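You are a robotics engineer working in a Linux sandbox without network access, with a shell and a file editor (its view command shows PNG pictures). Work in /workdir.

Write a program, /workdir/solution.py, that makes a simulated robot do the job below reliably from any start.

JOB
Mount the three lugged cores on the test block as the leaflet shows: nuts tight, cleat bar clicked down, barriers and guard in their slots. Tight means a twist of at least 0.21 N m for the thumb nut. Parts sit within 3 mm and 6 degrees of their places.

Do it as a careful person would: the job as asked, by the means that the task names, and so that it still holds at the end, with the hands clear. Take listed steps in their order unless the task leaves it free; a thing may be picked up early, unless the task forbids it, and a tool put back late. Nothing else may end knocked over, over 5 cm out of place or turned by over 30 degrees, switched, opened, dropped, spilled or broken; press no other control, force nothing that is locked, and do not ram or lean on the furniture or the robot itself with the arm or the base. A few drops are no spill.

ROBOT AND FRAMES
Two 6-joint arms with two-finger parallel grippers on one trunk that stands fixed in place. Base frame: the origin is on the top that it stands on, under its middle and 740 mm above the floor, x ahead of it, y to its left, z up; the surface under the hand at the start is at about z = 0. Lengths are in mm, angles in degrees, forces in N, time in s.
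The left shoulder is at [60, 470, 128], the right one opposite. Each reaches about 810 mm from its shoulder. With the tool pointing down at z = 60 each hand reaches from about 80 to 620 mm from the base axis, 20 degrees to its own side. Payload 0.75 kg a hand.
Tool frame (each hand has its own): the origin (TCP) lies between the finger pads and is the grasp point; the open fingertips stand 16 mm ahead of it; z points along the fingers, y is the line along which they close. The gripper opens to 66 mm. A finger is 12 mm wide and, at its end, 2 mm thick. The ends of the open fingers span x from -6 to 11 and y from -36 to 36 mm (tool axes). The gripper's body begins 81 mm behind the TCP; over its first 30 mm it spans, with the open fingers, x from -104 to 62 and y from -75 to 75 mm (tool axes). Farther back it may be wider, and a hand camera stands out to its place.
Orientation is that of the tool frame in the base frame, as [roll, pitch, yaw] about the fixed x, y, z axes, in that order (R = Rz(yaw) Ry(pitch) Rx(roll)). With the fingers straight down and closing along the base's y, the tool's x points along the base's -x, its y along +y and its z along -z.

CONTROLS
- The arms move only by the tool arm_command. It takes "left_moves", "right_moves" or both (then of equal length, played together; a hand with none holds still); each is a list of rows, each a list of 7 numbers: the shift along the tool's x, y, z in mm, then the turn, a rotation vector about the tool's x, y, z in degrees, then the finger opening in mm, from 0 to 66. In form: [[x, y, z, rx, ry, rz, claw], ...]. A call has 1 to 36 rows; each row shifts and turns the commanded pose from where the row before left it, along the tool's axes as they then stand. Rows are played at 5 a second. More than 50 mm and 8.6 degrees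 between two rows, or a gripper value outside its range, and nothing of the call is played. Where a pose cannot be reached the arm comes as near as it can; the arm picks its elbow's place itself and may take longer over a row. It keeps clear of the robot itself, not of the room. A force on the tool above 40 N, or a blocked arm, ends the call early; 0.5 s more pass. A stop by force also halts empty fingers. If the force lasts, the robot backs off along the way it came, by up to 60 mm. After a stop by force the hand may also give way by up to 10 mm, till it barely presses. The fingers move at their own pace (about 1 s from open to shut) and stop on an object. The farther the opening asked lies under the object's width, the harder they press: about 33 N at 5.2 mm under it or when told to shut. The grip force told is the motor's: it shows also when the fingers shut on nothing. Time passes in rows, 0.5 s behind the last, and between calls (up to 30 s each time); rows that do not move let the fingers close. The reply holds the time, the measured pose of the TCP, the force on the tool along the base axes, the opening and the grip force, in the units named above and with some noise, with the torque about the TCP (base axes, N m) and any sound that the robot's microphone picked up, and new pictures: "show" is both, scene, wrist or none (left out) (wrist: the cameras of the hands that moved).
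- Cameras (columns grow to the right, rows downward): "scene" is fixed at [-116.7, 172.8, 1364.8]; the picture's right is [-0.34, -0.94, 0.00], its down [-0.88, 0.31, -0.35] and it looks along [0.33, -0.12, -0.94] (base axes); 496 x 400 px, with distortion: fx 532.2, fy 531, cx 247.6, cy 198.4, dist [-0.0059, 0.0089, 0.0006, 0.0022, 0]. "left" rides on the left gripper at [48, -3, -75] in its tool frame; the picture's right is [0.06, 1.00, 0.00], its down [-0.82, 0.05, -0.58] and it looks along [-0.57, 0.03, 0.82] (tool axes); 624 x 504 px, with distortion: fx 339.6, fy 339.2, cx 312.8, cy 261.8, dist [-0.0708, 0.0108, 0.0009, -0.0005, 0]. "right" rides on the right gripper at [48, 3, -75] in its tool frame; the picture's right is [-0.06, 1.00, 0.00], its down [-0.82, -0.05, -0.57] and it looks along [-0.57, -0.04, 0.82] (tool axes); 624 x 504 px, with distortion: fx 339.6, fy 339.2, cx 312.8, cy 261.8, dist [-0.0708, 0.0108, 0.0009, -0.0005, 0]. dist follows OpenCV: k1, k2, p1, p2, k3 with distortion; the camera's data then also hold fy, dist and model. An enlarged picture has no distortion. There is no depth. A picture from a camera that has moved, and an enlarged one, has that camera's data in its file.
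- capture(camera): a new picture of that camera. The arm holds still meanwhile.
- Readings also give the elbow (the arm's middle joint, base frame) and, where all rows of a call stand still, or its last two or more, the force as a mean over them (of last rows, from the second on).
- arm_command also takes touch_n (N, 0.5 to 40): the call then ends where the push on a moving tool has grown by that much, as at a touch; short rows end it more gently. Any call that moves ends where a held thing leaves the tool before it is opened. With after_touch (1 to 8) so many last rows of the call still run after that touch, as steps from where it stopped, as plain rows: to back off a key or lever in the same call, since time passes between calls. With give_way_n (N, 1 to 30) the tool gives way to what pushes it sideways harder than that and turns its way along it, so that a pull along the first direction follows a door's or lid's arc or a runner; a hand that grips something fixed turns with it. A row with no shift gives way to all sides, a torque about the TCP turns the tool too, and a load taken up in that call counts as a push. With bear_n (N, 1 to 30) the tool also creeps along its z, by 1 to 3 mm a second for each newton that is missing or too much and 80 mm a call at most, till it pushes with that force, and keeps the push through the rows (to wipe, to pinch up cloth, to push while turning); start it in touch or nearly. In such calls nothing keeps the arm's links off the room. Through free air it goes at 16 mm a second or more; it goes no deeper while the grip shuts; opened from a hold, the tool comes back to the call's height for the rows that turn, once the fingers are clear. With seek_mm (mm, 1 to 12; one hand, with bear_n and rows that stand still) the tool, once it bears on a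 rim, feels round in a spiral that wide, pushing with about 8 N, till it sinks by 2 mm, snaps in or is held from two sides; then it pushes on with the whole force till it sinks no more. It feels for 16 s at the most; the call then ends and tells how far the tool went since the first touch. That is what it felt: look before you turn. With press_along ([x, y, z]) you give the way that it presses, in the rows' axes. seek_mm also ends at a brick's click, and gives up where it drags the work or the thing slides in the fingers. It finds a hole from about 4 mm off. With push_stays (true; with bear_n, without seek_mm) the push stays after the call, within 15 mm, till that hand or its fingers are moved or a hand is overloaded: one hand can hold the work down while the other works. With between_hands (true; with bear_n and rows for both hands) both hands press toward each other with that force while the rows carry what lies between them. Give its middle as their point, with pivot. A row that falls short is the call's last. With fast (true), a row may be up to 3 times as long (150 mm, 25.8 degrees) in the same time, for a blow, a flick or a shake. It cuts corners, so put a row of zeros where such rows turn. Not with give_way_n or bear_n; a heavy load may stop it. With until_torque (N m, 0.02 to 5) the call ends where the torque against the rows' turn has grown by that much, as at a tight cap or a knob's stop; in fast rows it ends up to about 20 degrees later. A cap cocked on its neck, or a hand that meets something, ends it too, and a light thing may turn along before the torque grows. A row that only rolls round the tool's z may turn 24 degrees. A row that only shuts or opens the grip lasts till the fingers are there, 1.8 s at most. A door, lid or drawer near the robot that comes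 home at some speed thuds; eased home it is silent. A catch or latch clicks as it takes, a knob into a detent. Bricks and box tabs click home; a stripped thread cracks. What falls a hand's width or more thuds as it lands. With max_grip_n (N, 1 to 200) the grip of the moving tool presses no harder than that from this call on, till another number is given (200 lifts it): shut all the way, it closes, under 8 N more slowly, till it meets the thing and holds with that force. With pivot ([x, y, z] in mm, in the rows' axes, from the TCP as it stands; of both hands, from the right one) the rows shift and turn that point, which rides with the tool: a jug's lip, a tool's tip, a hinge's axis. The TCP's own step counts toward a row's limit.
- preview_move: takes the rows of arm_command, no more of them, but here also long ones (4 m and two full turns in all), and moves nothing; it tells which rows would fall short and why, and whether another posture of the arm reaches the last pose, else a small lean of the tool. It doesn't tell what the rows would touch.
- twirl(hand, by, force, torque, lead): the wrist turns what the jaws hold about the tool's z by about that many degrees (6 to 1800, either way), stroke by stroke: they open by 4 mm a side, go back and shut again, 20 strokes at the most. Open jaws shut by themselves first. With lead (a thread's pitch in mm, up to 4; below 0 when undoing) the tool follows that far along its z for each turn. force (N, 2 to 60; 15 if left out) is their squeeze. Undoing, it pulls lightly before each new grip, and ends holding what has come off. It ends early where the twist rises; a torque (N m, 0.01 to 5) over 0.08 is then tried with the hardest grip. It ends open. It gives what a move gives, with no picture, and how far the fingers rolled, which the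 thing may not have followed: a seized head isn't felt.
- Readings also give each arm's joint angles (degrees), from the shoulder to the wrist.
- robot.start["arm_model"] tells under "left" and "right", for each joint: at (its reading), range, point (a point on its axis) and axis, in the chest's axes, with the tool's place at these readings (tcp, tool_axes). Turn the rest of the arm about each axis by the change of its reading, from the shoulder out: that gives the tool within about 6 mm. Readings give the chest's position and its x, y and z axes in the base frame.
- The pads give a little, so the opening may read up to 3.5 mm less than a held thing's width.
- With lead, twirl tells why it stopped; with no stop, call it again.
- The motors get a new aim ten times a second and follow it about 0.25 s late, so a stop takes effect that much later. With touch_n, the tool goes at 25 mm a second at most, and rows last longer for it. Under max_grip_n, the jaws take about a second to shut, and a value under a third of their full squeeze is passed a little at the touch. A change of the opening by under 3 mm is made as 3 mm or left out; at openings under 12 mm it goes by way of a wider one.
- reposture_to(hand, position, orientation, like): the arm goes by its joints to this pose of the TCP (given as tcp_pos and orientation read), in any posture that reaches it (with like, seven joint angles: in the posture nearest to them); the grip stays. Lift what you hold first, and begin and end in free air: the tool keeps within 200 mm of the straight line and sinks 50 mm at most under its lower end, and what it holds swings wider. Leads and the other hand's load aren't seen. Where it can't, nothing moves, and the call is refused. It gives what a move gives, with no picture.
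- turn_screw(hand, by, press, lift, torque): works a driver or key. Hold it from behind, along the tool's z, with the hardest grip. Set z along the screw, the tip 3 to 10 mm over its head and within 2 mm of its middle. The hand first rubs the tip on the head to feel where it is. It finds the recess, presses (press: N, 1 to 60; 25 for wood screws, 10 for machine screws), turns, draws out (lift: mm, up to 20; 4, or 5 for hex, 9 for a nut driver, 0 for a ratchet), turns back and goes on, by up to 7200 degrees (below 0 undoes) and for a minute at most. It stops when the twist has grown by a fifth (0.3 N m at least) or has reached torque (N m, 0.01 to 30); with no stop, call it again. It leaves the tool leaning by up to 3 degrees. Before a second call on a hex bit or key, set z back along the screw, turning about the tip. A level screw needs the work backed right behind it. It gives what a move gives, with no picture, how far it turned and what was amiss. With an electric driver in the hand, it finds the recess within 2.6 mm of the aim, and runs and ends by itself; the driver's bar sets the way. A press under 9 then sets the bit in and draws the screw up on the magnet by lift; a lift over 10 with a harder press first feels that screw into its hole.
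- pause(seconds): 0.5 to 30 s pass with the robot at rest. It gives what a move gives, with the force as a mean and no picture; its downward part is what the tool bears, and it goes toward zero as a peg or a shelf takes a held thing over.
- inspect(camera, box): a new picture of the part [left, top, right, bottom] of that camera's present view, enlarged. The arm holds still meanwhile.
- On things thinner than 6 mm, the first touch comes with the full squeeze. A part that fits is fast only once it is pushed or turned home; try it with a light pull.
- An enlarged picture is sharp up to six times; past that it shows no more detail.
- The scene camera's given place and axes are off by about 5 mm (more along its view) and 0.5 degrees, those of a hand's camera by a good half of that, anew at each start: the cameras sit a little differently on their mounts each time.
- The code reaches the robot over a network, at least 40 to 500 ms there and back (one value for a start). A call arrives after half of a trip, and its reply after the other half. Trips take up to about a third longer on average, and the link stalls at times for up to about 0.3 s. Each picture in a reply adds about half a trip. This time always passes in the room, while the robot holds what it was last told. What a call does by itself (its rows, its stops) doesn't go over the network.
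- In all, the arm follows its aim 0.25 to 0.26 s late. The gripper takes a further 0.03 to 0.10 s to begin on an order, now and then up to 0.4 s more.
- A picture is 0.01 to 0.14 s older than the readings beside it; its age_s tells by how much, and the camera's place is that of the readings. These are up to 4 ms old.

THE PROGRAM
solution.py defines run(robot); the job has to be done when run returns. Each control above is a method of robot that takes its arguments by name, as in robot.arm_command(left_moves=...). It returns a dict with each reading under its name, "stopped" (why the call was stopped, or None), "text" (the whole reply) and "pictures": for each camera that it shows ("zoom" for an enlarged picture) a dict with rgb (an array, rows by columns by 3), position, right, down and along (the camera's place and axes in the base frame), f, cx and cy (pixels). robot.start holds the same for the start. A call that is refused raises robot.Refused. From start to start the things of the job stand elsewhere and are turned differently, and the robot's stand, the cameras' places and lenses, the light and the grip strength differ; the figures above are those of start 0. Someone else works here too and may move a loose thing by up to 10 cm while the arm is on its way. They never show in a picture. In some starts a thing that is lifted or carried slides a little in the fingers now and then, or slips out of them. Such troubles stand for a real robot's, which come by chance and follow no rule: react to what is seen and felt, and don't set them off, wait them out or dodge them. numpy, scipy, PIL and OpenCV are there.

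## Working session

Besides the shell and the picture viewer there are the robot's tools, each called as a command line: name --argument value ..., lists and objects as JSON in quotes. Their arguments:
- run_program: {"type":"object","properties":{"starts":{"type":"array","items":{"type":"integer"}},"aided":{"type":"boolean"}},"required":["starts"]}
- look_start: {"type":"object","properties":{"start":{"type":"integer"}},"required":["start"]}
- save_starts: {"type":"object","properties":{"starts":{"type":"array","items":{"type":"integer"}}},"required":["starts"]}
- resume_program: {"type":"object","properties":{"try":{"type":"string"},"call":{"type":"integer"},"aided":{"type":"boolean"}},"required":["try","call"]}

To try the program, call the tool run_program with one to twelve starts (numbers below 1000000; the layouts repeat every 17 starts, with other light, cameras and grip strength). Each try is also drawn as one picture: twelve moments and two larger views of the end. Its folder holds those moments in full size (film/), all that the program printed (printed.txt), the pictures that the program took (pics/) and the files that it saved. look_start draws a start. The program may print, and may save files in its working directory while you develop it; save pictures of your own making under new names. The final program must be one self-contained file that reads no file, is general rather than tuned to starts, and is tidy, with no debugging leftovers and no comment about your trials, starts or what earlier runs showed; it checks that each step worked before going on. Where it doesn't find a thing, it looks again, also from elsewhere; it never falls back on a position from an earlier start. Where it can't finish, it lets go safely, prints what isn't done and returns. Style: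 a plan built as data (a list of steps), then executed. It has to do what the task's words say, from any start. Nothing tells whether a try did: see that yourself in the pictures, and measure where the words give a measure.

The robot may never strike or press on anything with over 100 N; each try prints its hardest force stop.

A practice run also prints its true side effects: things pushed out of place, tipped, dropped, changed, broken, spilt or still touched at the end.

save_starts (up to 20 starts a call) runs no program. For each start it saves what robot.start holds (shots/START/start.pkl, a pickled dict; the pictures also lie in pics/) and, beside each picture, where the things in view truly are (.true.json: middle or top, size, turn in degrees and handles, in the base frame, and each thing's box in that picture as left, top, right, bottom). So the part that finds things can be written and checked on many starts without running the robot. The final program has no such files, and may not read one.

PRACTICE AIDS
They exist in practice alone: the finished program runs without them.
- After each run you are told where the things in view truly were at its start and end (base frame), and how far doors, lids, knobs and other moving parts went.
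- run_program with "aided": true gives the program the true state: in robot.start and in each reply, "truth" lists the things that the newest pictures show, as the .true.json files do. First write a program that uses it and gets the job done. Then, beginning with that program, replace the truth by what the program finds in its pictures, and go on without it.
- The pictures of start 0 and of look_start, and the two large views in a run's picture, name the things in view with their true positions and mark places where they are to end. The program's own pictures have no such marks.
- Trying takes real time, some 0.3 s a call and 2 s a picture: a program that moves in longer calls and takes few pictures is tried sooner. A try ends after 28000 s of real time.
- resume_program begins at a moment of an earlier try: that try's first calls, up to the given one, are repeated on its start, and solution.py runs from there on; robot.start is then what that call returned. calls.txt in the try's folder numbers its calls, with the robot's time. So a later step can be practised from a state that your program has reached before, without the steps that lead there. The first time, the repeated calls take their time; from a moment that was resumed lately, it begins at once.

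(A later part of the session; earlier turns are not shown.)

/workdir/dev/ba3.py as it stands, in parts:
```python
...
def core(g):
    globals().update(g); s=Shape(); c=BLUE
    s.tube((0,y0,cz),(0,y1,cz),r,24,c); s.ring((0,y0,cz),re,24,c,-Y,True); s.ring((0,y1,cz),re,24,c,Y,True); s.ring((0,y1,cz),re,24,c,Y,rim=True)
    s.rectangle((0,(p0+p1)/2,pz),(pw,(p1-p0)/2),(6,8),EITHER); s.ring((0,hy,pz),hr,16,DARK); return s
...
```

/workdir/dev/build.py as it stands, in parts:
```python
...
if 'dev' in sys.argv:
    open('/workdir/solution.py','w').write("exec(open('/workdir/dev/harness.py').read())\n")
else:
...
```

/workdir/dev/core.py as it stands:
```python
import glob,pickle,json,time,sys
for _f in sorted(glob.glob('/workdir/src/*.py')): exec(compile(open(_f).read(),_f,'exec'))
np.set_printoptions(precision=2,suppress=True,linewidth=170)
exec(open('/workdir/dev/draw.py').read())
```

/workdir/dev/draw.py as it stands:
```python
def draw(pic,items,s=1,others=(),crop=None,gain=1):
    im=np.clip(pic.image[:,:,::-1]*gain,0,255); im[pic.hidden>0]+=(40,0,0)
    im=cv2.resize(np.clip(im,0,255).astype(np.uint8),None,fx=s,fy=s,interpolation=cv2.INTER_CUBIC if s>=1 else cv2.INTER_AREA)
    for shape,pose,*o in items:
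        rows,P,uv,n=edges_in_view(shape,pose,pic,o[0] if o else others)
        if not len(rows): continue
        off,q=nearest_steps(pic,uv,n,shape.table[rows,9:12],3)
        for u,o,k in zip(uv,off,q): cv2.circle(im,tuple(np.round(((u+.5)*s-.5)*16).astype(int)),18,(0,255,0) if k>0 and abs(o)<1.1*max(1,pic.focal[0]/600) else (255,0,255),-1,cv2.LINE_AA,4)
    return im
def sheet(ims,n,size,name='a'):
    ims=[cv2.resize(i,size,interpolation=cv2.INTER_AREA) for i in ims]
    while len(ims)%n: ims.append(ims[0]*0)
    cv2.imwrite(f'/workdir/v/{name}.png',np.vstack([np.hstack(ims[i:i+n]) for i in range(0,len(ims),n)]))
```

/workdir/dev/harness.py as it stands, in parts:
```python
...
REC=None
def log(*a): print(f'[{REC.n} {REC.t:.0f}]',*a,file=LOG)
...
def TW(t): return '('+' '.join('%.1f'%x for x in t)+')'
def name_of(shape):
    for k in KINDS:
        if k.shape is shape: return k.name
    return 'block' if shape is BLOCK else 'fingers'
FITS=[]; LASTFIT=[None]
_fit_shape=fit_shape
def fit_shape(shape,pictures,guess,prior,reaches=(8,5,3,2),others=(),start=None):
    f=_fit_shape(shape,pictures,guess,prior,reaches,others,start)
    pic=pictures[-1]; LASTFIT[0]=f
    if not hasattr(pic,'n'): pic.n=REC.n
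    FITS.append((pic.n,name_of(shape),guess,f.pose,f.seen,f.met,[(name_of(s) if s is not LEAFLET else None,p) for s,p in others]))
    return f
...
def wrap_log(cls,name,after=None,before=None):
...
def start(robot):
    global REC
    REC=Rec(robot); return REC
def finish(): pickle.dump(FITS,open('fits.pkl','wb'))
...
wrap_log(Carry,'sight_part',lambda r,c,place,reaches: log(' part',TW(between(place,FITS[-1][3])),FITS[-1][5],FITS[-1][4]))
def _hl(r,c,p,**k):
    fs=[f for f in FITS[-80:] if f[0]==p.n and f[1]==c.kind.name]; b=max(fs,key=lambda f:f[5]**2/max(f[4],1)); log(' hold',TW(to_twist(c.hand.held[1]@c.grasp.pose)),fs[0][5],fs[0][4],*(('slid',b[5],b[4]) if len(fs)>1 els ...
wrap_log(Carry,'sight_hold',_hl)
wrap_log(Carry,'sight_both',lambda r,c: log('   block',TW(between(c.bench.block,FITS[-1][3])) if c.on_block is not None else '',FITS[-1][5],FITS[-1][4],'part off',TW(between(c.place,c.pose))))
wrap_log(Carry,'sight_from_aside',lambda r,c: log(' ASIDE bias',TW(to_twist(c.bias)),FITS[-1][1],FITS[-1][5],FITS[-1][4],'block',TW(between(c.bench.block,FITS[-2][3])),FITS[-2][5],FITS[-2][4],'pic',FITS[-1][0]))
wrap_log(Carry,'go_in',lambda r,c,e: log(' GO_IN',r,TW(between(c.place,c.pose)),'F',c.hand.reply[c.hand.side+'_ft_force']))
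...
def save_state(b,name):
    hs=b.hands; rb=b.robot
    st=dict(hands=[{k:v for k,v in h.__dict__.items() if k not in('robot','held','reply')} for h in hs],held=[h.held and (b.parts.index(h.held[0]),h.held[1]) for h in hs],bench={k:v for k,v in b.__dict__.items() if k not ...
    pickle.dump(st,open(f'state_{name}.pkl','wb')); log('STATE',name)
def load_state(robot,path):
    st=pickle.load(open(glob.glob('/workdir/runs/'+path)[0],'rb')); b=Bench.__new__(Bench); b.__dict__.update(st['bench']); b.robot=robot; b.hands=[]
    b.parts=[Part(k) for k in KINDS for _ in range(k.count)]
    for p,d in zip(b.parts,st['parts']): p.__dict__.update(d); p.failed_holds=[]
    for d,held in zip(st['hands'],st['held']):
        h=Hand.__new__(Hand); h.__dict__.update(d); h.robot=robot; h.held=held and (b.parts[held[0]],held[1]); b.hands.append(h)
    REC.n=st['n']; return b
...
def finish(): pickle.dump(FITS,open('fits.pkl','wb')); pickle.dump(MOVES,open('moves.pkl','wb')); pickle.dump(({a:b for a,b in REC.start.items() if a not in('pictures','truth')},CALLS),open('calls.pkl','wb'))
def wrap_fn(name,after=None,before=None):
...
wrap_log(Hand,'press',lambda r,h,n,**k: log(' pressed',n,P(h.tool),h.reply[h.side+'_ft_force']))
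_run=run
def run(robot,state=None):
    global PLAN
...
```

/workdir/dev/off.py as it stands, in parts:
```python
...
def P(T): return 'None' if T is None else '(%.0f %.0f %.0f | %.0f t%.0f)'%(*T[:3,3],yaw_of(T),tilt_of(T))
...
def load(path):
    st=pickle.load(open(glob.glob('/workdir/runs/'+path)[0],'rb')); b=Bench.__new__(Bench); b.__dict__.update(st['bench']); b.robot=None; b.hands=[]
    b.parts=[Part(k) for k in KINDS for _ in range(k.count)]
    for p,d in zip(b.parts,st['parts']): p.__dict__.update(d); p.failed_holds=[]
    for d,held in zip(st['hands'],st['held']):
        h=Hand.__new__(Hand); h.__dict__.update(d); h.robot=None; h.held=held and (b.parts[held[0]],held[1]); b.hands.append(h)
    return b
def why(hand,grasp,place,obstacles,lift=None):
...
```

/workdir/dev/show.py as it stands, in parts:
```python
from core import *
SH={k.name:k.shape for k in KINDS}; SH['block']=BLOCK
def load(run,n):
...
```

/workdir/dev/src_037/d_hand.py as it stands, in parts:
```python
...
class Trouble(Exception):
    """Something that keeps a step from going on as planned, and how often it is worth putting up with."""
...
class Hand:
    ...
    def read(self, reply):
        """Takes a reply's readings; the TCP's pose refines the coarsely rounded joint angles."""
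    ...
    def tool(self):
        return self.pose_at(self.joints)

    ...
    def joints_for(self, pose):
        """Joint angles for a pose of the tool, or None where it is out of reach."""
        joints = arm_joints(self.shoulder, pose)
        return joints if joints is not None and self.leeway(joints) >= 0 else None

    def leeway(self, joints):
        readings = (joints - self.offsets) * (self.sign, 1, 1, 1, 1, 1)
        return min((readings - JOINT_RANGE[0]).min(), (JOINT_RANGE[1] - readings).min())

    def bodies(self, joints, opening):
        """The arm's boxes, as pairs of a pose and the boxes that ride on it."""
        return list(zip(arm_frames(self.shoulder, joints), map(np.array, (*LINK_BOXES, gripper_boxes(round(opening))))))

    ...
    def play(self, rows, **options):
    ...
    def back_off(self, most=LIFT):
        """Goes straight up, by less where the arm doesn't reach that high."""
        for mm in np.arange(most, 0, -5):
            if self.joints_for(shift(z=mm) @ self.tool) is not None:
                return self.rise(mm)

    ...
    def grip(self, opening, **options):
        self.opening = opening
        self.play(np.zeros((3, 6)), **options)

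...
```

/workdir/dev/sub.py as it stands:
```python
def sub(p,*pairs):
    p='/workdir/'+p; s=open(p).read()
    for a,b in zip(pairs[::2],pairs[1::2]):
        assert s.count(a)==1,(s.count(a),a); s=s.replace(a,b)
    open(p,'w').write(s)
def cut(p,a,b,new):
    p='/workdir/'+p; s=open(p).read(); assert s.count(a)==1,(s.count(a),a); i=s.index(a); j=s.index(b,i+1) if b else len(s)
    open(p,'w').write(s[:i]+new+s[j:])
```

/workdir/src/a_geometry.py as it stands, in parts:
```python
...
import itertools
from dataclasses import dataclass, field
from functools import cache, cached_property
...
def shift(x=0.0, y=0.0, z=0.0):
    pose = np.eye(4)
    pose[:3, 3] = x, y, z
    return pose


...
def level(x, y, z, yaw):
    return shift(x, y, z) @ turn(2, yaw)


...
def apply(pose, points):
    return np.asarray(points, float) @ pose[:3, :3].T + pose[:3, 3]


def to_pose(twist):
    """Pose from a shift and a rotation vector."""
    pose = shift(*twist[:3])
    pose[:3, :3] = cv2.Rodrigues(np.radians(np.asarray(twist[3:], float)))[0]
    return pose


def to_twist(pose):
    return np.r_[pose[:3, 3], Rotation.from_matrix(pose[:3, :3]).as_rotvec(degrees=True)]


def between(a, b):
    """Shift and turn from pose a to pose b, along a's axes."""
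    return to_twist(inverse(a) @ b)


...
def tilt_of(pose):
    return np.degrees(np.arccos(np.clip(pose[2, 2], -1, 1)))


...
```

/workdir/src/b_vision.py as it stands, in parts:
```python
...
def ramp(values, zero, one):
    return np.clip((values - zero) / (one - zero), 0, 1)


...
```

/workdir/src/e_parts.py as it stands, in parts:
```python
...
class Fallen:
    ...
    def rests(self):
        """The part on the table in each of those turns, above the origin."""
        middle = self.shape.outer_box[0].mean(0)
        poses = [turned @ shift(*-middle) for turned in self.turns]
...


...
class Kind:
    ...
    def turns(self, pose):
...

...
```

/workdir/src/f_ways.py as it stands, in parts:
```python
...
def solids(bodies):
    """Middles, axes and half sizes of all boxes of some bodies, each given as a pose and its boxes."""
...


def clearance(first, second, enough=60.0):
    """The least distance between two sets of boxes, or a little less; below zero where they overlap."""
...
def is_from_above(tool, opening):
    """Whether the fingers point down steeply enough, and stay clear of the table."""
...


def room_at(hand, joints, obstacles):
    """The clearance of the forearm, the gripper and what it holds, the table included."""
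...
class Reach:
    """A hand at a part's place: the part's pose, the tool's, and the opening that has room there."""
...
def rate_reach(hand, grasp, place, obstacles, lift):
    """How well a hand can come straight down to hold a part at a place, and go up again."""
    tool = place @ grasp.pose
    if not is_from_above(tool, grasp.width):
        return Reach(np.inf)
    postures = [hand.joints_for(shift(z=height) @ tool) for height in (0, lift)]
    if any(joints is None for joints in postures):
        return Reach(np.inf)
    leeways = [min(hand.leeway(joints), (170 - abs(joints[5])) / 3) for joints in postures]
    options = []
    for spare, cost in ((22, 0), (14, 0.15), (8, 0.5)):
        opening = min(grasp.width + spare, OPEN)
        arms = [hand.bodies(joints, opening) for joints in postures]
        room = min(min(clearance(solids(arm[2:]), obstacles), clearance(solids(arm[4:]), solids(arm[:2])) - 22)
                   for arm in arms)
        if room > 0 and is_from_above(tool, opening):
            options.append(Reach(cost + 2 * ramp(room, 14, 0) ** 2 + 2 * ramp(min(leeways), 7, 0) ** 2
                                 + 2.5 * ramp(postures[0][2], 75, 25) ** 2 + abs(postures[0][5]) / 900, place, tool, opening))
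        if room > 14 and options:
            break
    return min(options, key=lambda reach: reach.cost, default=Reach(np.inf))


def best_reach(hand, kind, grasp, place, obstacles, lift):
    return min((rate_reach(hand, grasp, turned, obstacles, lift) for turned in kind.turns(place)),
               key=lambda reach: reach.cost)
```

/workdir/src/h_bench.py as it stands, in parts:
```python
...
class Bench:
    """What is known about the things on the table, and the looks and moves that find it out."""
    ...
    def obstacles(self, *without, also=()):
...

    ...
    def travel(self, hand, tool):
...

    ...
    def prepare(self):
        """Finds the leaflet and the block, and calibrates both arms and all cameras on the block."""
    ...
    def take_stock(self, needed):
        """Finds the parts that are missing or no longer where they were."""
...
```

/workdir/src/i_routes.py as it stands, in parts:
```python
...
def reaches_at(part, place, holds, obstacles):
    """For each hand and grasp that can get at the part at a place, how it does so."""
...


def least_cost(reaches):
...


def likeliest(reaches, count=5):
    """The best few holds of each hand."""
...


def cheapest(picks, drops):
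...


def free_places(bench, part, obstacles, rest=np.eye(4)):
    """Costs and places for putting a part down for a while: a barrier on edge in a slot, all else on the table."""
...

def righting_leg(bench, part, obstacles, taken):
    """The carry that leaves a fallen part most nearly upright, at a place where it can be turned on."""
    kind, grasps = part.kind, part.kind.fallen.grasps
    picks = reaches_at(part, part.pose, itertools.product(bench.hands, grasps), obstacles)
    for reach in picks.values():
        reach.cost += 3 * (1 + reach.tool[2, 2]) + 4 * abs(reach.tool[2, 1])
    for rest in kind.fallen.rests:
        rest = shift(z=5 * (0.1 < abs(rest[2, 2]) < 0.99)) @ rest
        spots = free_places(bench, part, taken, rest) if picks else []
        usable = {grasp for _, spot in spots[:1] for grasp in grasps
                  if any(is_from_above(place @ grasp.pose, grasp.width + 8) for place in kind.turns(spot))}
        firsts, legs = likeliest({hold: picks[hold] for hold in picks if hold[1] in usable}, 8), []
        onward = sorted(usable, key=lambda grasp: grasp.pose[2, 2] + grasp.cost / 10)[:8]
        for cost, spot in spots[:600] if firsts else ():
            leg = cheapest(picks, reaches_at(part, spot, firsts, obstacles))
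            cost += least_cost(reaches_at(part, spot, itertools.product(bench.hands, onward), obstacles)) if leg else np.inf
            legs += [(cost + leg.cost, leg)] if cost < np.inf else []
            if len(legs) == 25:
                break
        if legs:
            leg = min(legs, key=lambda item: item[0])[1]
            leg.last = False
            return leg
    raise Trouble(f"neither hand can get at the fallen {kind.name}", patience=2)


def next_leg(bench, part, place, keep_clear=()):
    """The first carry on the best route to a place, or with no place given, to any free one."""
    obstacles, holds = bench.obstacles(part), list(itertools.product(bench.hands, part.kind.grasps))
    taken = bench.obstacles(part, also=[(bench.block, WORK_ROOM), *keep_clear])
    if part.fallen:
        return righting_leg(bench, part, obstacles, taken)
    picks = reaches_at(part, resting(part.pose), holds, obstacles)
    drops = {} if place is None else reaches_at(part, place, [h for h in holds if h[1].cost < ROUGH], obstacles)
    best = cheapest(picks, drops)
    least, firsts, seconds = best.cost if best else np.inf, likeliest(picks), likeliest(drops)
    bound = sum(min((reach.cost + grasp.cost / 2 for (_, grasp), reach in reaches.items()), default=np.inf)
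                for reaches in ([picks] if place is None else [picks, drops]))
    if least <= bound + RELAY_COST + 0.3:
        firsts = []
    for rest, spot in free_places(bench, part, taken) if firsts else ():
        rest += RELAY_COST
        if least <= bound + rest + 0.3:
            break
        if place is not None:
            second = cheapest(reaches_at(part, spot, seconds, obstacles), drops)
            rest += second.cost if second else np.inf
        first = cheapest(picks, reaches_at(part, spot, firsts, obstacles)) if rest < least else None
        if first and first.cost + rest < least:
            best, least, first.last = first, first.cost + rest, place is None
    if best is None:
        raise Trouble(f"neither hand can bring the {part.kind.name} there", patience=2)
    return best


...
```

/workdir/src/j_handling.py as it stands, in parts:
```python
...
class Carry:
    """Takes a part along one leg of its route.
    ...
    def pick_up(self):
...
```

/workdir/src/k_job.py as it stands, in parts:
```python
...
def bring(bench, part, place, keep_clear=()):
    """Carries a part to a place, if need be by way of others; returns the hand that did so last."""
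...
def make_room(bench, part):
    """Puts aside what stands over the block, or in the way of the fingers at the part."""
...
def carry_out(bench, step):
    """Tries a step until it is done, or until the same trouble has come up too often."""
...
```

```bash
cd /workdir/dev; cat > t17.py <<'EOF'
from off import *
from collections import Counter
b=load('036_start33/state_1.pkl'); kind=BARRIER
part=[p for p in b.parts if p.kind is kind][0]
part.pose=level(194,213,0,76)@kind.fallen.rests[-1]; part.fallen=True
ob=b.obstacles(part); G=[g for g in kind.fallen.grasps if g.width==60]
picks=reaches_at(part,part.pose,itertools.product(b.hands,G),ob)
print(len(picks),sorted({round(180-tilt_of(r.tool)) for r in picks.values()}))
for c,spot in free_places(b,part,ob,kind.fallen.rests[1]):
    print(P(spot),[dict(Counter(why(h,g,spot,ob) for g in G if is_from_above(spot@g.pose,66) and abs((spot@g.pose)[2,2])<.85)) for h in b.hands])
EOF
python3 t17.py
```

```text
48 [0, 7, 8, 15, 22, 23, 30, 38, 45]
(262 -363 46 | 83 t90) [{'far': 36}, {'ok': 33, 'obst': 3}]
(322 -372 46 | -99 t90) [{'far': 36}, {'ok': 33, 'obst': 3}]
(400 -61 47 | -90 t90) [{'far': 18, 'ok': 12, 'obst': 6}, {'ok': 15, 'far': 18, 'obst': 3}]
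(340 -62 47 | 90 t90) [{'obst': 6, 'ok': 12, 'far': 18}, {'far': 18, 'ok': 15, 'obst': 3}]
(400 -136 47 | -90 t90) [{'far': 18, 'ok': 15, 'obst': 3}, {'ok': 24, 'joint4@1': 6, 'joint4@0': 6}]
(340 -137 47 | 90 t90) [{'ok': 15, 'far': 18, 'obst': 3}, {'joint4@0': 6, 'joint4@1': 6, 'ok': 24}]
(399 14 47 | -90 t90) [{'far': 18, 'ok': 17, 'obst': 1}, {'obst': 7, 'ok': 11, 'far': 18}]
(339 13 47 | 90 t90) [{'ok': 17, 'far': 18, 'obst': 1}, {'far': 18, 'ok': 11, 'obst': 7}]
(401 -211 47 | -90 t90) [{'far': 34, 'joint2@1': 1, 'obst': 1}, {'ok': 33, 'obst': 3}]
(341 -212 47 | 90 t90) [{'far': 34, 'joint2@1': 1, 'obst': 1}, {'ok': 33, 'obst': 3}]
```

```bash
cd /workdir; python3 - <<'EOF'
exec(open('/workdir/dev/sub.py').read())
cut('src/i_routes.py','def righting_leg(','def next_leg','''def holds_at(part, spots, holds, obstacles):
    """The holds that will do at one of a few slots, or somewhere on the open table."""
    if len(spots) < 20:
        return {hold for _, spot in spots for hold in reaches_at(part, spot, holds, obstacles)}
    places = part.kind.turns(spots[0][1])
    return {(hand, grasp) for hand, grasp in holds
            if any(is_from_above(place @ grasp.pose, grasp.width + 8) for place in places)}


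def righting_leg(bench, part, obstacles, taken):
    """The carry that leaves a fallen part most nearly upright, at a place where it can be turned on."""
    holds, better = list(itertools.product(bench.hands, part.kind.fallen.grasps)), []
    picks = reaches_at(part, part.pose, holds, obstacles)
    for reach in picks.values():
        reach.cost += 3 * (1 + reach.tool[2, 2]) + 4 * abs(reach.tool[2, 1])
    for rest in part.kind.fallen.rests if picks else ():
        spots = free_places(bench, part, taken, shift(z=5 * (0.1 < abs(rest[2, 2]) < 0.99)) @ rest)
        usable, legs = holds_at(part, spots, holds, obstacles), []
        firsts = likeliest({hold: picks[hold] for hold in picks if hold in usable}, 12)
        onward = next((usable & earlier for earlier in better if usable & earlier), ())
        for cost, spot in spots[:900] if firsts else ():
            leg = cheapest(picks, reaches_at(part, spot, firsts, obstacles))
            if leg and onward:
                cost += least_cost(reaches_at(part, spot, onward, obstacles))
            if leg and cost < np.inf:
                legs.append((cost + leg.cost, leg))
            if len(legs) == 25:
                break
        if legs:
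            return replace(min(legs, key=lambda item: item[0])[1], last=False)
        better.append(usable)
    raise Trouble(f"neither hand can get at the fallen {part.kind.name}", patience=2)


''')
sub('src/a_geometry.py','import dataclass, field','import dataclass, field, replace')
EOF
cd dev; (OMP_NUM_THREADS=1 python3 t16.py 036_start33 1 2>&1 | tail -40 > /tmp/a.txt &  OMP_NUM_THREADS=1 python3 t16.py 036_start20 2 2>&1 | tail -40 > /tmp/b.txt; wait); cat /tmp/a.txt /tmp/b.txt | cut -c1-130
```

```text
 thumb nut left w 29 lean 37 54 cost 0.6 0.2 (289 405 18 | 0 t180) -> (282 396 14 | 45 t90) 7.5s
  thumb nut left w 29 lean 45 45 cost 0.9 0.2 (282 396 14 | 45 t90) -> (290 400 0 | 30 t0) 8.7s
 thumb nut left w 29 lean 38 54 cost 0.6 0.2 (129 228 18 | 0 t180) -> (210 249 14 | -105 t90) 7.7s
  thumb nut left w 29 lean 37 53 cost 0.6 0.2 (210 249 14 | -105 t90) -> (210 240 0 | 45 t0) 8.2s
 blue core left w 18 lean 20 50 cost 1.9 0.7 (229 260 18 | 0 t180) -> (210 233 17 | 90 t110) 7.6s
  blue core left w 18 lean 20 50 cost 1.9 0.4 (210 233 12 | 90 t110) -> (210 275 12 | 90 t40) 8.8s
 blue core left w 18 lean 20 50 cost 2.4 0.9 (133 26 18 | 0 t180) -> (250 273 17 | -90 t110) 9.9s
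  blue core left w 18 lean 20 50 cost 1.8 0.4 (250 273 12 | -90 t110) -> (210 275 12 | -90 t40) 10.1s
 cleat bar left w 22 lean 30 48 cost 1.0 0.3 (141 127 24 | 0 t180) -> (166 206 27 | -150 t140) 7.2s
  cleat bar left w 24 lean 0 45 cost 0.3 0.3 (172 197 11 | -150 t90) -> (174 193 12 | 30 t45) 7.3s
 cleat bar left w 24 lean 8 45 cost 0.3 0.3 (179 283 11 | -114 t90) -> (210 288 12 | 180 t45) 6.0s
 guard left w 4 lean 2 52 cost 1.6 1.5 (399 310 76 | 170 t140) -> (364 440 35 | -90 t90) 2.2s
  guard left w 50 lean 37 53 cost 0.6 0.1 (364 440 35 | -90 t90) -> (370 440 0 | -120 t0) 0.7s
 guard left w 4 lean 0 0 cost 1.6 1.5 (150 196 35 | -29 t90) -> (284 440 35 | 90 t90) 2.1s
  guard left w 50 lean 37 53 cost 0.6 0.1 (284 440 35 | 90 t90) -> (370 440 0 | -120 t0) 0.8s
 barrier left w 60 lean 45 45 cost 2.1 0.9 (194 213 2 | 76 t90) -> (340 -137 47 | 90 t90) 7.2s
  barrier right w 4 lean 38 52 cost 1.6 0.1 (340 -137 47 | 90 t90) -> (370 -136 12 | 90 t0) 1.4s
 barrier right w 60 lean 8 8 cost 0.7 0.5 (187 -140 2 | 114 t90) -> (410 -490 2 | -90 t90) 8.7s
  barrier right w 60 lean 37 54 cost 1.1 0.7 (410 -490 2 | -90 t90) -> (262 -363 46 | 83 t90) 7.4s
   barrier right w 4 lean 45 45 cost 1.0 0.1 (262 -363 46 | 83 t90) -> (371 -211 12 | -90 t0) 1.6s
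 thumb nut left w 29 lean 37 54 cost 0.8 0.1 (337 56 18 | 0 t180) -> (446 -32 14 | -75 t90) 9.3s
  thumb nut right w 29 lean 45 45 cost 1.2 0.1 (446 -32 14 | -75 t90) -> (450 -40 0 | 75 t0) 6.2s
 thumb nut left w 29 lean 37 54 cost 0.7 0.1 (263 152 18 | 0 t180) -> (290 249 14 | -105 t90) 10.7s
  thumb nut left w 29 lean 37 53 cost 0.6 0.2 (290 249 14 | -105 t90) -> (290 240 0 | 60 t0) 5.3s
 blue core left w 18 lean 20 50 cost 2.1 1.0 (329 421 18 | 0 t180) -> (416 484 17 | -150 t110) 7.2s
  blue core left w 18 lean 20 50 cost 1.9 0.3 (416 484 12 | -150 t110) -> (412 484 12 | -120 t40) 7.6s
 blue core right w 18 lean 20 50 cost 1.9 0.7 (249 -281 18 | 0 t180) -> (250 -287 17 | 90 t110) 7.1s
  blue core right w 18 lean 20 50 cost 1.9 0.4 (250 -287 12 | 90 t110) -> (255 -280 12 | 180 t40) 8.9s
 cleat bar left w 22 lean 0 40 cost 0.3 0.3 (289 352 24 | 0 t180) -> (290 247 27 | 180 t140) 7.0s
  cleat bar left w 44 lean 52 37 cost 1.3 0.0 (290 236 11 | -180 t90) -> (290 240 -0 | 180 t0) 0.8s
 cleat bar right w 44 lean 52 37 cost 1.3 0.0 (342 -345 11 | 38 t90) -> (370 -400 -0 | -90 t0) 0.9s
 guard left w 4 lean 2 52 cost 1.6 1.5 (296 373 76 | -59 t140) -> (330 434 35 | 180 t90) 2.6s
  guard left w 50 lean 38 52 cost 0.8 0.0 (330 434 35 | 180 t90) -> (330 480 0 | 0 t0) 1.2s
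 guard left w 50 lean 37 53 cost 0.6 0.2 (242 425 35 | 82 t90) -> (330 480 0 | 0 t0) 0.8s
 barrier left w 60 lean 0 0 cost 0.5 0.6 (318 42 2 | 15 t90) -> (265 254 2 | -60 t90) 4.9s
  barrier left w 60 lean 45 45 cost 1.6 2.0 (265 254 2 | -60 t90) -> (94 110 47 | 90 t90) 3.4s
   barrier left w 4 lean 38 52 cost 0.8 0.0 (94 110 47 | 90 t90) -> (62 257 12 | -93 t0) 1.4s
 barrier left w 60 lean 0 0 cost 0.5 0.6 (211 414 2 | -78 t90) -> (260 520 2 | 0 t90) 5.3s
  barrier left w 60 lean 45 45 cost 1.5 2.0 (260 520 2 | 0 t90) -> (94 110 47 | 90 t90) 3.9s
   barrier left w 4 lean 38 52 cost 0.8 0.0 (94 110 47 | 90 t90) -> (62 257 12 | -93 t0) 1.1s
```

```bash
cd /workdir; python3 - <<'EOF'
exec(open('/workdir/dev/sub.py').read())
sub('src/i_routes.py','3 * (1 + reach.tool[2, 2]) + 4 * abs(reach.tool[2, 1])','3 * (1 + reach.tool[2, 2])')
cut('src/f_ways.py','    options = []\n    for spare','def best_reach','''    strain = (2 * ramp(min(leeways), 7, 0) ** 2 + 2.5 * ramp(postures[0][2], 75, 25) ** 2 + abs(postures[0][5]) / 900
              + 4 * abs(tool[2, 1]))
    options = []
    for spare, cost in ((22, 0), (14, 0.15), (8, 0.5)):
        opening = min(grasp.width + spare, OPEN)
        arms = [hand.bodies(joints, opening) for joints in postures]
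        room = min(min(clearance(solids(arm[2:]), obstacles), clearance(solids(arm[4:]), solids(arm[:2])) - 22)
                   for arm in arms)
        if room > 0 and is_from_above(tool, opening):
            options.append(Reach(strain + cost + 2 * ramp(room, 14, 0) ** 2, place, tool, opening))
        if room > 14 and options:
            break
    return min(options, key=lambda reach: reach.cost, default=Reach(np.inf))


''')
sub('dev/harness.py',"""    for k in KINDS:
        if k.shape is shape: return k.name
""","""    for k in KINDS:
        if k.shape is shape: return k.name
        if k.fallen and k.fallen.shape is shape: return k.name+'*'
""","""    if not hasattr(pic,'n'): pic.n=REC.n
    FITS.append(""","""    if not hasattr(pic,'n'): pic.n=REC.n
    if len(pictures)==1 or 0: FITS.append(""",
"""def _hl(r,c,p,**k):
    fs=[f for f in FITS[-80:] if f[0]==p.n and f[1]==c.kind.name]; b=""","""def _hl(r,c,p,**k):
    if c.edge_on: return
    fs=[f for f in FITS[-80:] if f[0]==p.n and f[1].strip('*')==c.kind.name]; b=""",
"""wrap_log(Carry,'sight_from_aside',lambda r,c: log(' ASIDE bias',TW(to_twist(c.bias)),FITS[-1][1],FITS[-1][5],FITS[-1][4],'block',TW(between(c.bench.block,FITS[-2][3])),FITS[-2][5],FITS[-2][4],'pic',FITS[-1][0]))""",
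"""def _as(r,c):
    fs=[f for f in FITS[-80:] if f[0]==FITS[-1][0]]; ps=[f for f in fs if f[1]!='block']; b=max(ps,key=lambda f:f[5]**2/max(f[4],1))
    log(' ASIDE bias',TW(to_twist(c.bias)),ps[0][5],ps[0][4],*(('slid',b[5],b[4]) if len(ps)>1 else ()),fs[0][1],TW(between(c.bench.block,fs[0][3])),fs[0][5],fs[0][4],'pic',FITS[-1][0])
wrap_log(Carry,'sight_from_aside',_as)""",
"""_run=run
""","""def truth_near(kind,pose):
    ts=[t for t in (REC.truth or []) if kind.name.split()[-1] in t['name'] and 'middle' in t]
    if not ts or pose is None: return [(t['middle']) for t in ts]
    t=min(ts,key=lambda t:np.linalg.norm(np.array(t['middle'])-apply(pose,kind.middle))); return t['middle'],TW(apply(pose,kind.middle))
def _fa(r,shape,pics,starts,others):
    for p in pics: FITS.append((p.n,name_of(shape),r.pose,r.pose,r.seen,r.met,[(name_of(s) if s is not LEAFLET else None,q) for s,q in others]))
    log(' anyhow',name_of(shape),[p.n for p in pics],len(starts),P(r.pose),r.met,r.seen)
wrap_fn('fit_anyhow',_fa)
wrap_log(Bench,'find_fallen',lambda r,b,part,point,tries=2: log('FALLEN',part.kind.name,TW(point),'->',P(part.pose),part.fallen,truth_near(part.kind,part.pose)))
_run=run
""")
sub('dev/show.py',"SH['block']=BLOCK","SH['block']=BLOCK; SH.update({k.name+'*':k.fallen.shape for k in KINDS if k.fallen})")
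EOF
cat > dev/drops.py <<'EOF'
"""experiment: drop parts on purpose, then recover them"""
def drop(b,part,rng,where=None,tilt=40,height=(90,190)):
    leg=next_leg(b,part,None); c=Carry(b,part,leg); c.pick_up(); h=c.hand
    ob=b.obstacles()
    for _ in range(500):
        xy=(rng.uniform(170,400),h.sign*rng.uniform(0,380)) if where is None else apply(b.block,(rng.uniform(-120,120),rng.uniform(-80,80),0))[:2]
        tool=level(*xy,rng.uniform(*height)+(part.kind is GUARD)*60,rng.uniform(0,360))@to_pose([0,0,0,*rng.uniform(-tilt,tilt,2),0])@DOWN
        q=h.joints_for(tool)
        if q is not None and h.leeway(q)>8 and room_at(h,q,ob)>30: break
    b.travel(h,tool); log('DROP',part.kind.name,P(c.pose)); h.held=None; h.grip(min(c.grasp.width+15,66)); h.play(np.zeros((10,6)))
    part.fallen,part.last_seen=True,h.tool[:3,3]*(1,1,0); h.back_off()
def recover(b,part):
    for k in range(4):
        try:
            b.take_stock(part.kind)
            if part.pose is None: log('NOT FOUND'); return False
            if part.fallen: make_room(b,part); bring(b,part,None)
            if part.fallen: continue
            log('RECOVERED',part.kind.name,P(part.pose)); return True
        except Trouble as e: log('again:',e)
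def experiment(robot,kinds,state=None,steps=0,where=None,**k):
    robot=start(robot); rng=np.random.default_rng(int(abs(robot.start['left_tcp_pos'][0])*10))
    try:
        if state: b=load_state(robot,state)
        else:
            b=Bench(robot); b.prepare(); b.take_stock(NUT)
            for step in PLAN[:steps]: carry_out(b,step)
        for i,kind in enumerate(kinds):
            save_state(b,f'd{i}'); log('STEP',kind.name)
            parts=[p for p in b.parts if p.kind is kind and p.pose is not None and not p.fallen and not p.mounted]
            if not parts: continue
            try: drop(b,parts[0],rng,where,**k)
            except Trouble as e: log('drop failed',e); [setattr(h,'held',None) for h in b.hands]
            save_state(b,f'r{i}'); recover(b,parts[0])
    except Exception: log(traceback.format_exc()); raise
    finally: log('FINISHED'); finish()
EOF
cat > solution.py <<'EOF'
exec(open('/workdir/dev/harness.py').read()); exec(open('/workdir/dev/drops.py').read())
def run(robot): experiment(robot,[NUT,CORES['red'],BARRIER,NUT,CORES['blue'],BAR,GUARD])
EOF
python3 -c "exec(open('/workdir/dev/core.py').read())"; python3 - <<'EOF'
import json,glob
f=glob.glob('/workdir/shots/1/pics/*scene*.true.json')+glob.glob('/workdir/shots/1/*scene*.true.json')
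print(open(f[0]).read()[:500])
EOF
```

```text
{"time_s": 0.0, "things": [{"name": "lugged core", "centre": [102.0, 179.0, 9.0], "size": [22.0, 150.0, 18.0], "yaw": -82.0, "tilt": 0, "foot_top_z": [0.0, 18.0], "box": [203, 217, 215, 276]}, {"name": "lugged core", "centre": [292.0, 276.0, 9.0], "size": [22.0, 150.0, 18.0], "yaw": -86.0, "tilt": 0, "foot_top_z": [0.0, 18.0], "box": [174, 149, 185, 202]}, {"name": "lugged core", "centre": [121.0, 293.0, 9.0], "size": [22.0, 150.0, 18.0], "yaw": -63.0, "tilt": 0, "foot_top_z": [0.0, 18.0], "box"
```

```bash
cd /workdir; python3 - <<'EOF'
exec(open('/workdir/dev/sub.py').read())
cut('dev/harness.py','def truth_near','def _fa','''def truth_near(kind,pose):
    ts=REC.truth or []; ts=ts.get('things',[]) if isinstance(ts,dict) else ts
    ts=[t for t in ts if kind.name.split()[-1] in t['name'] and 'centre' in t]
    if not ts or pose is None: return 'truth',[(t['centre'],t.get('tilt')) for t in ts]
    t=min(ts,key=lambda t:np.linalg.norm(np.array(t['centre'])-apply(pose,kind.middle))); return 'truth',t['centre'],t.get('tilt'),TW(apply(pose,kind.middle))
''')
EOF
python3 -c "compile(open('/workdir/dev/harness.py').read(),'h','exec')"
```

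```text
(no output)
```

run_program --starts '[1,8]' --aided true

```text
start 1: the program ran to its end; ended at 1637 s after 544 calls; force stops 0; side effects: lug blue was dropped, not set down; lug cleat was dropped, not set down; lug guard was dropped, not set down; picture: runs/038_start1/film.png
truly, at the start (base frame, mm): lugged core middle [102.0, 179.0, 9.0], turned -82.0 degrees; lugged core middle [292.0, 276.0, 9.0], turned -86.0 degrees; lugged core middle [121.0, 293.0, 9.0], turned -63.0 degrees; phase barrier middle [278.0, -183.0, 42.0], turned -88.0 degrees; phase barrier middle [279.0, -243.0, 42.0], turned -88.0 degrees; terminal guard middle [423.0, 463.0, 47.0], turned 59.0 degrees; thumb nut middle [467.0, 117.0, 9.0], turned -100.0 degrees; thumb nut middle [427.0, -89.0, 9.0], turned 95.0 degrees; thumb nut middle [201.0, -169.0, 9.0], turned 95.0 degrees; cleat bar middle [461.0, -264.0, 12.0], turned 173.0 degrees; slotted plywood holder middle [278.0, -213.0, 13.0], turned -88.0 degrees; leaflet middle [620.0, 109.0, 133.0], turned -89.0 degrees
truly, at the end (base frame, mm): lugged core middle [102.0, 171.0, 9.0], turned -90.0 degrees; lugged core middle [291.0, 554.0, 9.0], turned 110.0 degrees; lugged core middle [193.0, 208.0, 9.0], turned -93.0 degrees; phase barrier middle [279.0, -179.0, 42.0], turned -88.0 degrees; phase barrier middle [223.0, -211.0, 24.0], turned -120.0 degrees; terminal guard middle [333.0, 363.0, 47.0], turned -150.0 degrees; thumb nut middle [467.0, 117.0, 9.0], turned -100.0 degrees; thumb nut middle [453.0, -357.0, 9.0], turned 114.0 degrees; thumb nut middle [201.0, -169.0, 9.0], turned 93.0 degrees; cleat bar middle [402.0, -130.0, 12.0], turned 2.0 degrees; slotted plywood holder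 middle [279.0, -214.0, 13.0], turned -88.0 degrees; leaflet middle [620.0, 108.0, 133.0], turned -89.0 degrees

start 8: the program ran to its end; ended at 968 s after 314 calls; force stops 0; side effects: lug cleat was dropped, not set down; lug nut0 was dropped, not set down; lug blue was dropped, not set down; lug guard was dropped, not set down; picture: runs/038_start8/film.png
truly, at the start (base frame, mm): lugged core middle [370.0, 201.0, 9.0], turned -75.0 degrees; lugged core middle [332.0, 270.0, 9.0], turned -95.0 degrees; lugged core middle [207.0, 412.0, 9.0], turned 133.0 degrees; phase barrier middle [286.0, -214.0, 42.0], turned -110.0 degrees; phase barrier middle [266.0, -270.0, 42.0], turned -110.0 degrees; terminal guard middle [495.0, 391.0, 47.0], turned 74.0 degrees; thumb nut middle [204.0, -11.0, 9.0], turned 15.0 degrees; thumb nut middle [162.0, -244.0, 9.0], turned -93.0 degrees; thumb nut middle [172.0, -149.0, 9.0], turned 83.0 degrees; cleat bar middle [481.0, -97.0, 12.0], turned 71.0 degrees; slotted plywood holder middle [276.0, -242.0, 13.0], turned -110.0 degrees; leaflet middle [665.0, -6.0, 133.0], turned -89.0 degrees
truly, at the end (base frame, mm): lugged core middle [372.0, 202.0, 9.0], turned -75.0 degrees; lugged core middle [168.0, 200.0, 9.0], turned 150.0 degrees; lugged core middle [259.0, 489.0, 9.0], turned 138.0 degrees; phase barrier middle [283.0, -220.0, 42.0], turned -111.0 degrees; phase barrier middle [263.0, -274.0, 42.0], turned -111.0 degrees; terminal guard middle [196.0, 241.0, 47.0], turned -47.0 degrees; thumb nut middle [408.0, -178.0, 9.0], turned 21.0 degrees; thumb nut middle [162.0, -244.0, 9.0], turned -93.0 degrees; thumb nut middle [311.0, -203.0, 21.0], turned 7.0 degrees; cleat bar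 middle [175.0, -350.0, 12.0], turned 177.0 degrees; slotted plywood holder middle [275.0, -244.0, 13.0], turned -111.0 degrees
```

```bash
cd /workdir; cat > dev/dr.sh <<'EOF'
#!/bin/bash
d=$(ls -d /workdir/runs/${1/_/*_start} | tail -1)
grep -E "STEP|DROP|FALLEN|anyhow|PICK|TROUBLE|RECOV|NOT F|again|STOP|drop failed|GO_IN F|Error" $d/log.txt | sed 's/grasp ([^)]*) //; s/np.float64//g' | awk -F'[][ ]' -v a=${2:-0} -v b=${3:-9999} '$2>=a && $2<=b' | cut -c1-${W:-175} | head -${N:-90}
EOF
chmod +x dev/dr.sh; dev/dr.sh 038_1
```

```text
[74 214] STEP thumb nut
[74 214] PICK thumb nut right cost 0.2 0.2 open 51 51 (424.1 -90.9 0.0 | 44.0 t0.0) -> (450.0 -80.0 0.0 | 45.0 t0.0) 
[87 240] DROP thumb nut (303.9 -123.3 120.2 | 47.1 t26.8)
[100 271]  anyhow thumb nut* [96, 98, 100] 70 (215.4 -122.9 0.7 | -75.4 t1.5) 198 208
[100 271] FALLEN thumb nut (215.7 -123.5 16.0) -> (215.4 -122.9 0.2 | -75.4 t1.5) False ('truth', [217.0, -121.0, 9.0], 0, '(215.3 -122.7 8.2)')
[100 271] RECOVERED thumb nut (215.4 -122.9 0.2 | -75.4 t1.5)
[100 271] STEP red core
[100 271] PICK red core left cost 0.3 0.2 open 40 40 (118.7 291.3 0.0 | -63.0 t0.0) -> (250.0 400.0 0.0 | -30.0 t0.0) 
[114 311] DROP red core (188.3 285.4 121.4 | -92.7 t20.7)
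[125 338]  anyhow red core* [121, 123, 125] 70 (191.3 206.5 0.2 | -92.5 t1.7) 302 337
[125 338] FALLEN red core (157.0 208.0 16.0) -> (191.3 206.5 0.3 | -92.5 t1.7) False ('truth', [193.0, 208.0, 9.0], 0, '(191.2 206.7 7.7)')
[125 338] RECOVERED red core (191.3 206.5 0.3 | -92.5 t1.7)
[125 338] STEP barrier
[125 338] PICK barrier right cost 0.1 0.1 open 26 26 (277.6 -243.5 10.9 | -88.5 t1.0) -> (318.2 -64.0 12.0 | -89.9 t0.0) 
[139 377] DROP barrier (246.8 -244.6 88.8 | -134.9 t13.2)
[152 410]  anyhow barrier* [148, 150, 152] 70 (225.4 -239.5 11.8 | -99.0 t65.7) 151 160
[152 410] FALLEN barrier (207.5 -213.7 16.0) -> (225.4 -239.5 10.3 | -99.0 t65.7) True ('truth', [223.0, -211.0, 24.0], 66, '(220.7 -212.6 22.6)')
[152 410] again: neither hand can get at the fallen barrier
[154 430] again: neither hand can get at the fallen barrier
[155 430] again: neither hand can get at the fallen barrier
[156 430] again: neither hand can get at the fallen barrier
[156 430] STEP thumb nut
[156 430] PICK thumb nut right cost 0.0 0.0 open 51 51 (215.4 -122.9 0.0 | 89.6 t0.0) -> (370.0 -160.0 0.0 | 45.0 t0.0) 
[169 484] DROP thumb nut (292.7 -342.2 81.4 | -7.9 t24.9)
[181 514]  anyhow thumb nut* [176, 178, 181] 70 (426.8 -365.3 13.7 | 111.8 t90.4) 215 243
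[181 514] FALLEN thumb nut (424.6 -380.3 16.0) -> (426.8 -365.3 14.5 | 111.8 t90.4) True ('truth', [429.0, -373.0, 13.0], 90, '(426.4 -373.3 14.4)')
[181 514] PICK thumb nut right cost 1.1 0.1 open 51 51 (426.8 -365.3 14.5 | -98.2 t90.4) -> (450.0 -360.0 0.0 | 90.0 t0.0) RELAY
[213 592]  anyhow thumb nut* [209, 211, 213] 70 (449.2 -358.6 0.2 | -93.8 t1.7) 200 210
[213 592] FALLEN thumb nut (449.9 -358.7 8.5) -> (449.2 -358.6 0.2 | -93.8 t1.7) False ('truth', [453.0, -357.0, 9.0], 0, '(449.4 -358.7 8.2)')
[213 592] RECOVERED thumb nut (449.2 -358.6 0.2 | -93.8 t1.7)
[213 592] STEP blue core
[213 592] PICK blue core left cost 0.0 0.0 open 40 40 (290.3 273.9 0.0 | -86.0 t0.0) -> (290.0 280.0 0.0 | -120.0 t0.0) 
[227 630] DROP blue core (351.4 209.3 127.1 | -160.4 t28.3)
[239 664]  anyhow blue core* [234, 236, 239] 70 (492.6 241.0 8.3 | 173.4 t85.0) 208 302
[239 664] FALLEN blue core (503.7 268.4 16.0) -> (492.6 241.0 10.0 | 173.4 t85.0) True ('truth', [503.0, 242.0, 10.0], 103, '(500.1 240.2 10.6)')
[239 664] PICK blue core left cost 4.0 0.1 open 26 40 (492.6 241.0 10.0 | 173.4 t85.0) -> (293.5 326.1 16.9 | 60.0 t110.0) RELAY
[273 759]  anyhow blue core* [268, 270, 273] 70 (290.4 325.0 16.2 | 59.4 t132.7) 264 300
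[273 759] FALLEN blue core (288.9 320.0 13.8) -> (290.4 325.0 15.0 | 59.4 t132.7) True ('truth', [289.0, 320.0, 9.0], 135, '(287.6 320.2 9.9)')
[275 772] PICK blue core left cost 1.1 1.0 open 40 40 (290.4 325.0 15.0 | 59.4 t132.7) -> (293.5 326.1 16.9 | 60.0 t110.0) RELAY
[308 844]  anyhow blue core* [303, 305, 308] 70 (290.5 322.4 15.9 | 59.4 t132.9) 265 302
[308 844] FALLEN blue core (290.6 320.6 14.2) -> (290.5 322.4 15.0 | 59.4 t132.9) True ('truth', [289.0, 319.0, 9.0], 135, '(287.7 317.7 9.9)')
[310 858] PICK blue core left cost 1.1 1.0 open 40 40 (290.5 322.4 15.0 | 59.4 t132.9) -> (293.5 326.1 16.9 | 60.0 t110.0) RELAY
[343 931]  anyhow blue core* [338, 340, 343] 70 (289.9 320.9 17.1 | 58.8 t141.3) 277 347
[343 931] FALLEN blue core (290.7 320.2 12.4) -> (289.9 320.9 16.3 | 58.8 t141.3) True ('truth', [289.0, 318.0, 9.0], 135, '(287.5 316.9 10.4)')
[345 944] PICK blue core left cost 0.2 2.3 open 40 40 (289.9 320.9 16.3 | 58.8 t141.3) -> (290.0 513.0 16.9 | -90.0 t110.0) RELAY
[379 1025]  anyhow blue core* [375, 377, 379] 70 (290.8 511.7 12.3 | -89.9 t103.2) 272 340
[379 1025] FALLEN blue core (289.0 520.2 13.4) -> (290.8 511.7 11.2 | -89.9 t103.2) True ('truth', [291.0, 523.0, 10.0], 103, '(290.8 519.0 9.5)')
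[379 1025] STEP cleat bar
[379 1025] PICK cleat bar right cost 0.0 0.0 open 38 38 (457.4 -265.5 0.0 | -7.0 t0.0) -> (410.0 -280.0 0.0 | 60.0 t0.0) 
[393 1067] DROP cleat bar (390.8 -99.0 157.8 | -174.9 t35.5)
[404 1101]  anyhow cleat bar* [400, 402, 404] 70 (399.0 -131.8 -0.8 | -177.8 t0.2) 555 575
[404 1101] FALLEN cleat bar (391.0 -132.5 16.0) -> (399.0 -131.8 -0.2 | -177.8 t0.2) False ('truth', [402.0, -130.0, 12.0], 0, '(399.0 -131.8 11.0)')
[404 1101] RECOVERED cleat bar (399.0 -131.8 -0.2 | -177.8 t0.2)
[404 1101] STEP guard
[404 1101] PICK guard left cost 0.1 0.1 open 38 38 (423.0 460.1 0.0 | 58.6 t0.0) -> (330.0 360.0 0.0 | 30.0 t0.0) 
[419 1146] DROP guard (273.7 246.9 153.1 | -52.7 t35.5)
[430 1176]  anyhow guard* [426, 428, 430] 70 (-19.9 93.3 154.7 | 107.3 t158.0) 69 220
[430 1176]  anyhow guard* [426, 428, 430] 70 (254.2 178.7 82.9 | -59.8 t131.7) 52 211
[436 1204]  anyhow guard* [432, 434, 436] 70 (-155.2 150.6 80.5 | 89.1 t154.9) 96 393
[436 1204]  anyhow guard* [432, 434, 436] 70 (39.7 -21.0 15.7 | -151.6 t83.2) 113 545
[436 1204] FALLEN guard (1.5 142.2 94.4) -> None True ('truth', [([429.0, 560.0, 43.0], 90)])
[436 1204] FALLEN guard (88.7 161.6 16.0) -> None True ('truth', [([429.0, 560.0, 43.0], 90)])
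[443 1240]  anyhow guard* [438, 440, 443] 70 (343.5 3.6 82.5 | 116.8 t169.9) 64 240
[443 1240]  anyhow guard* [438, 440, 443] 70 (319.2 31.0 36.0 | 3.5 t91.9) 61 187
[443 1240] FALLEN guard (280.6 59.6 16.0) -> None True ('truth', [([429.0, 560.0, 43.0], 90)])
[451 1283]  anyhow guard* [446, 448, 451] 70 (-71.4 172.0 172.7 | 83.4 t129.3) 81 309
[451 1283]  anyhow guard* [446, 448, 451] 66 (-78.9 152.9 10.6 | 158.9 t26.6) 95 381
[451 1283] FALLEN guard (-35.8 171.8 81.7) -> None True ('truth', [([429.0, 560.0, 43.0], 90)])
[451 1283] FALLEN guard (36.4 178.8 16.0) -> None True ('truth', [([429.0, 560.0, 43.0], 90)])
[460 1324]  anyhow guard* [455, 457, 460] 70 (220.3 121.6 100.8 | -65.9 t163.9) 51 216
[460 1324]  anyhow guard* [455, 457, 460] 70 (183.3 179.1 84.5 | -125.0 t160.8) 52 226
[466 1353]  anyhow guard* [462, 464, 466] 70 (300.6 26.4 90.6 | -95.5 t178.5) 70 276
[466 1353]  anyhow guard* [462, 464, 466] 70 (153.7 109.2 59.7 | -106.4 t92.2) 83 441
[466 1353] FALLEN guard (267.4 129.4 39.5) -> None True ('truth', [([429.0, 560.0, 43.0], 90)])
[466 1353] FALLEN guard (308.0 184.0 16.0) -> None True ('truth', [([429.0, 560.0, 43.0], 90)])
[472 1383]  anyhow guard* [468, 470, 472] 70 (325.8 70.6 117.8 | 10.7 t162.6) 75 244
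[472 1383]  anyhow guard* [468, 470, 472] 64 (87.8 115.0 69.6 | -19.9 t127.0) 66 337
[479 1419]  anyhow guard* [474, 476, 479] 70 (316.9 169.4 29.6 | 7.0 t71.6) 93 320
[479 1419]  anyhow guard* [474, 476, 479] 70 (132.0 228.0 67.9 | 9.9 t132.4) 88 335
[479 1419] FALLEN guard (243.9 134.5 48.6) -> None True ('truth', [([429.0, 560.0, 43.0], 90)])
[479 1419] FALLEN guard (198.0 184.0 16.0) -> None True ('truth', [([429.0, 560.0, 43.0], 90)])
[487 1452]  anyhow guard* [483, 485, 487] 70 (208.9 7.5 100.9 | -89.1 t155.7) 65 172
[487 1452]  anyhow guard* [483, 485, 487] 70 (156.3 112.3 61.3 | -164.1 t111.3) 88 357
[493 1482]  anyhow guard* [489, 491, 493] 70 (291.4 186.6 29.0 | -5.6 t83.2) 89 313
[493 1482]  anyhow guard* [489, 491, 493] 70 (255.6 -31.8 153.9 | 6.7 t115.5) 81 362
[493 1482] FALLEN guard (210.6 130.5 50.0) -> None True ('truth', [([429.0, 560.0, 43.0], 90)])
[493 1482] FALLEN guard (136.0 170.0 16.0) -> None True ('truth', [([429.0, 560.0, 43.0], 90)])
[504 1527]  anyhow guard* [499, 501, 504] 70 (334.7 520.9 21.1 | -22.1 t14.0) 92 437
[504 1527]  anyhow guard* [499, 501, 504] 70 (124.2 619.0 193.7 | -6.8 t142.4) 40 166
[510 1555]  anyhow guard* [506, 508, 510] 70 (447.4 601.1 44.6 | -26.6 t90.1) 285 329
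```

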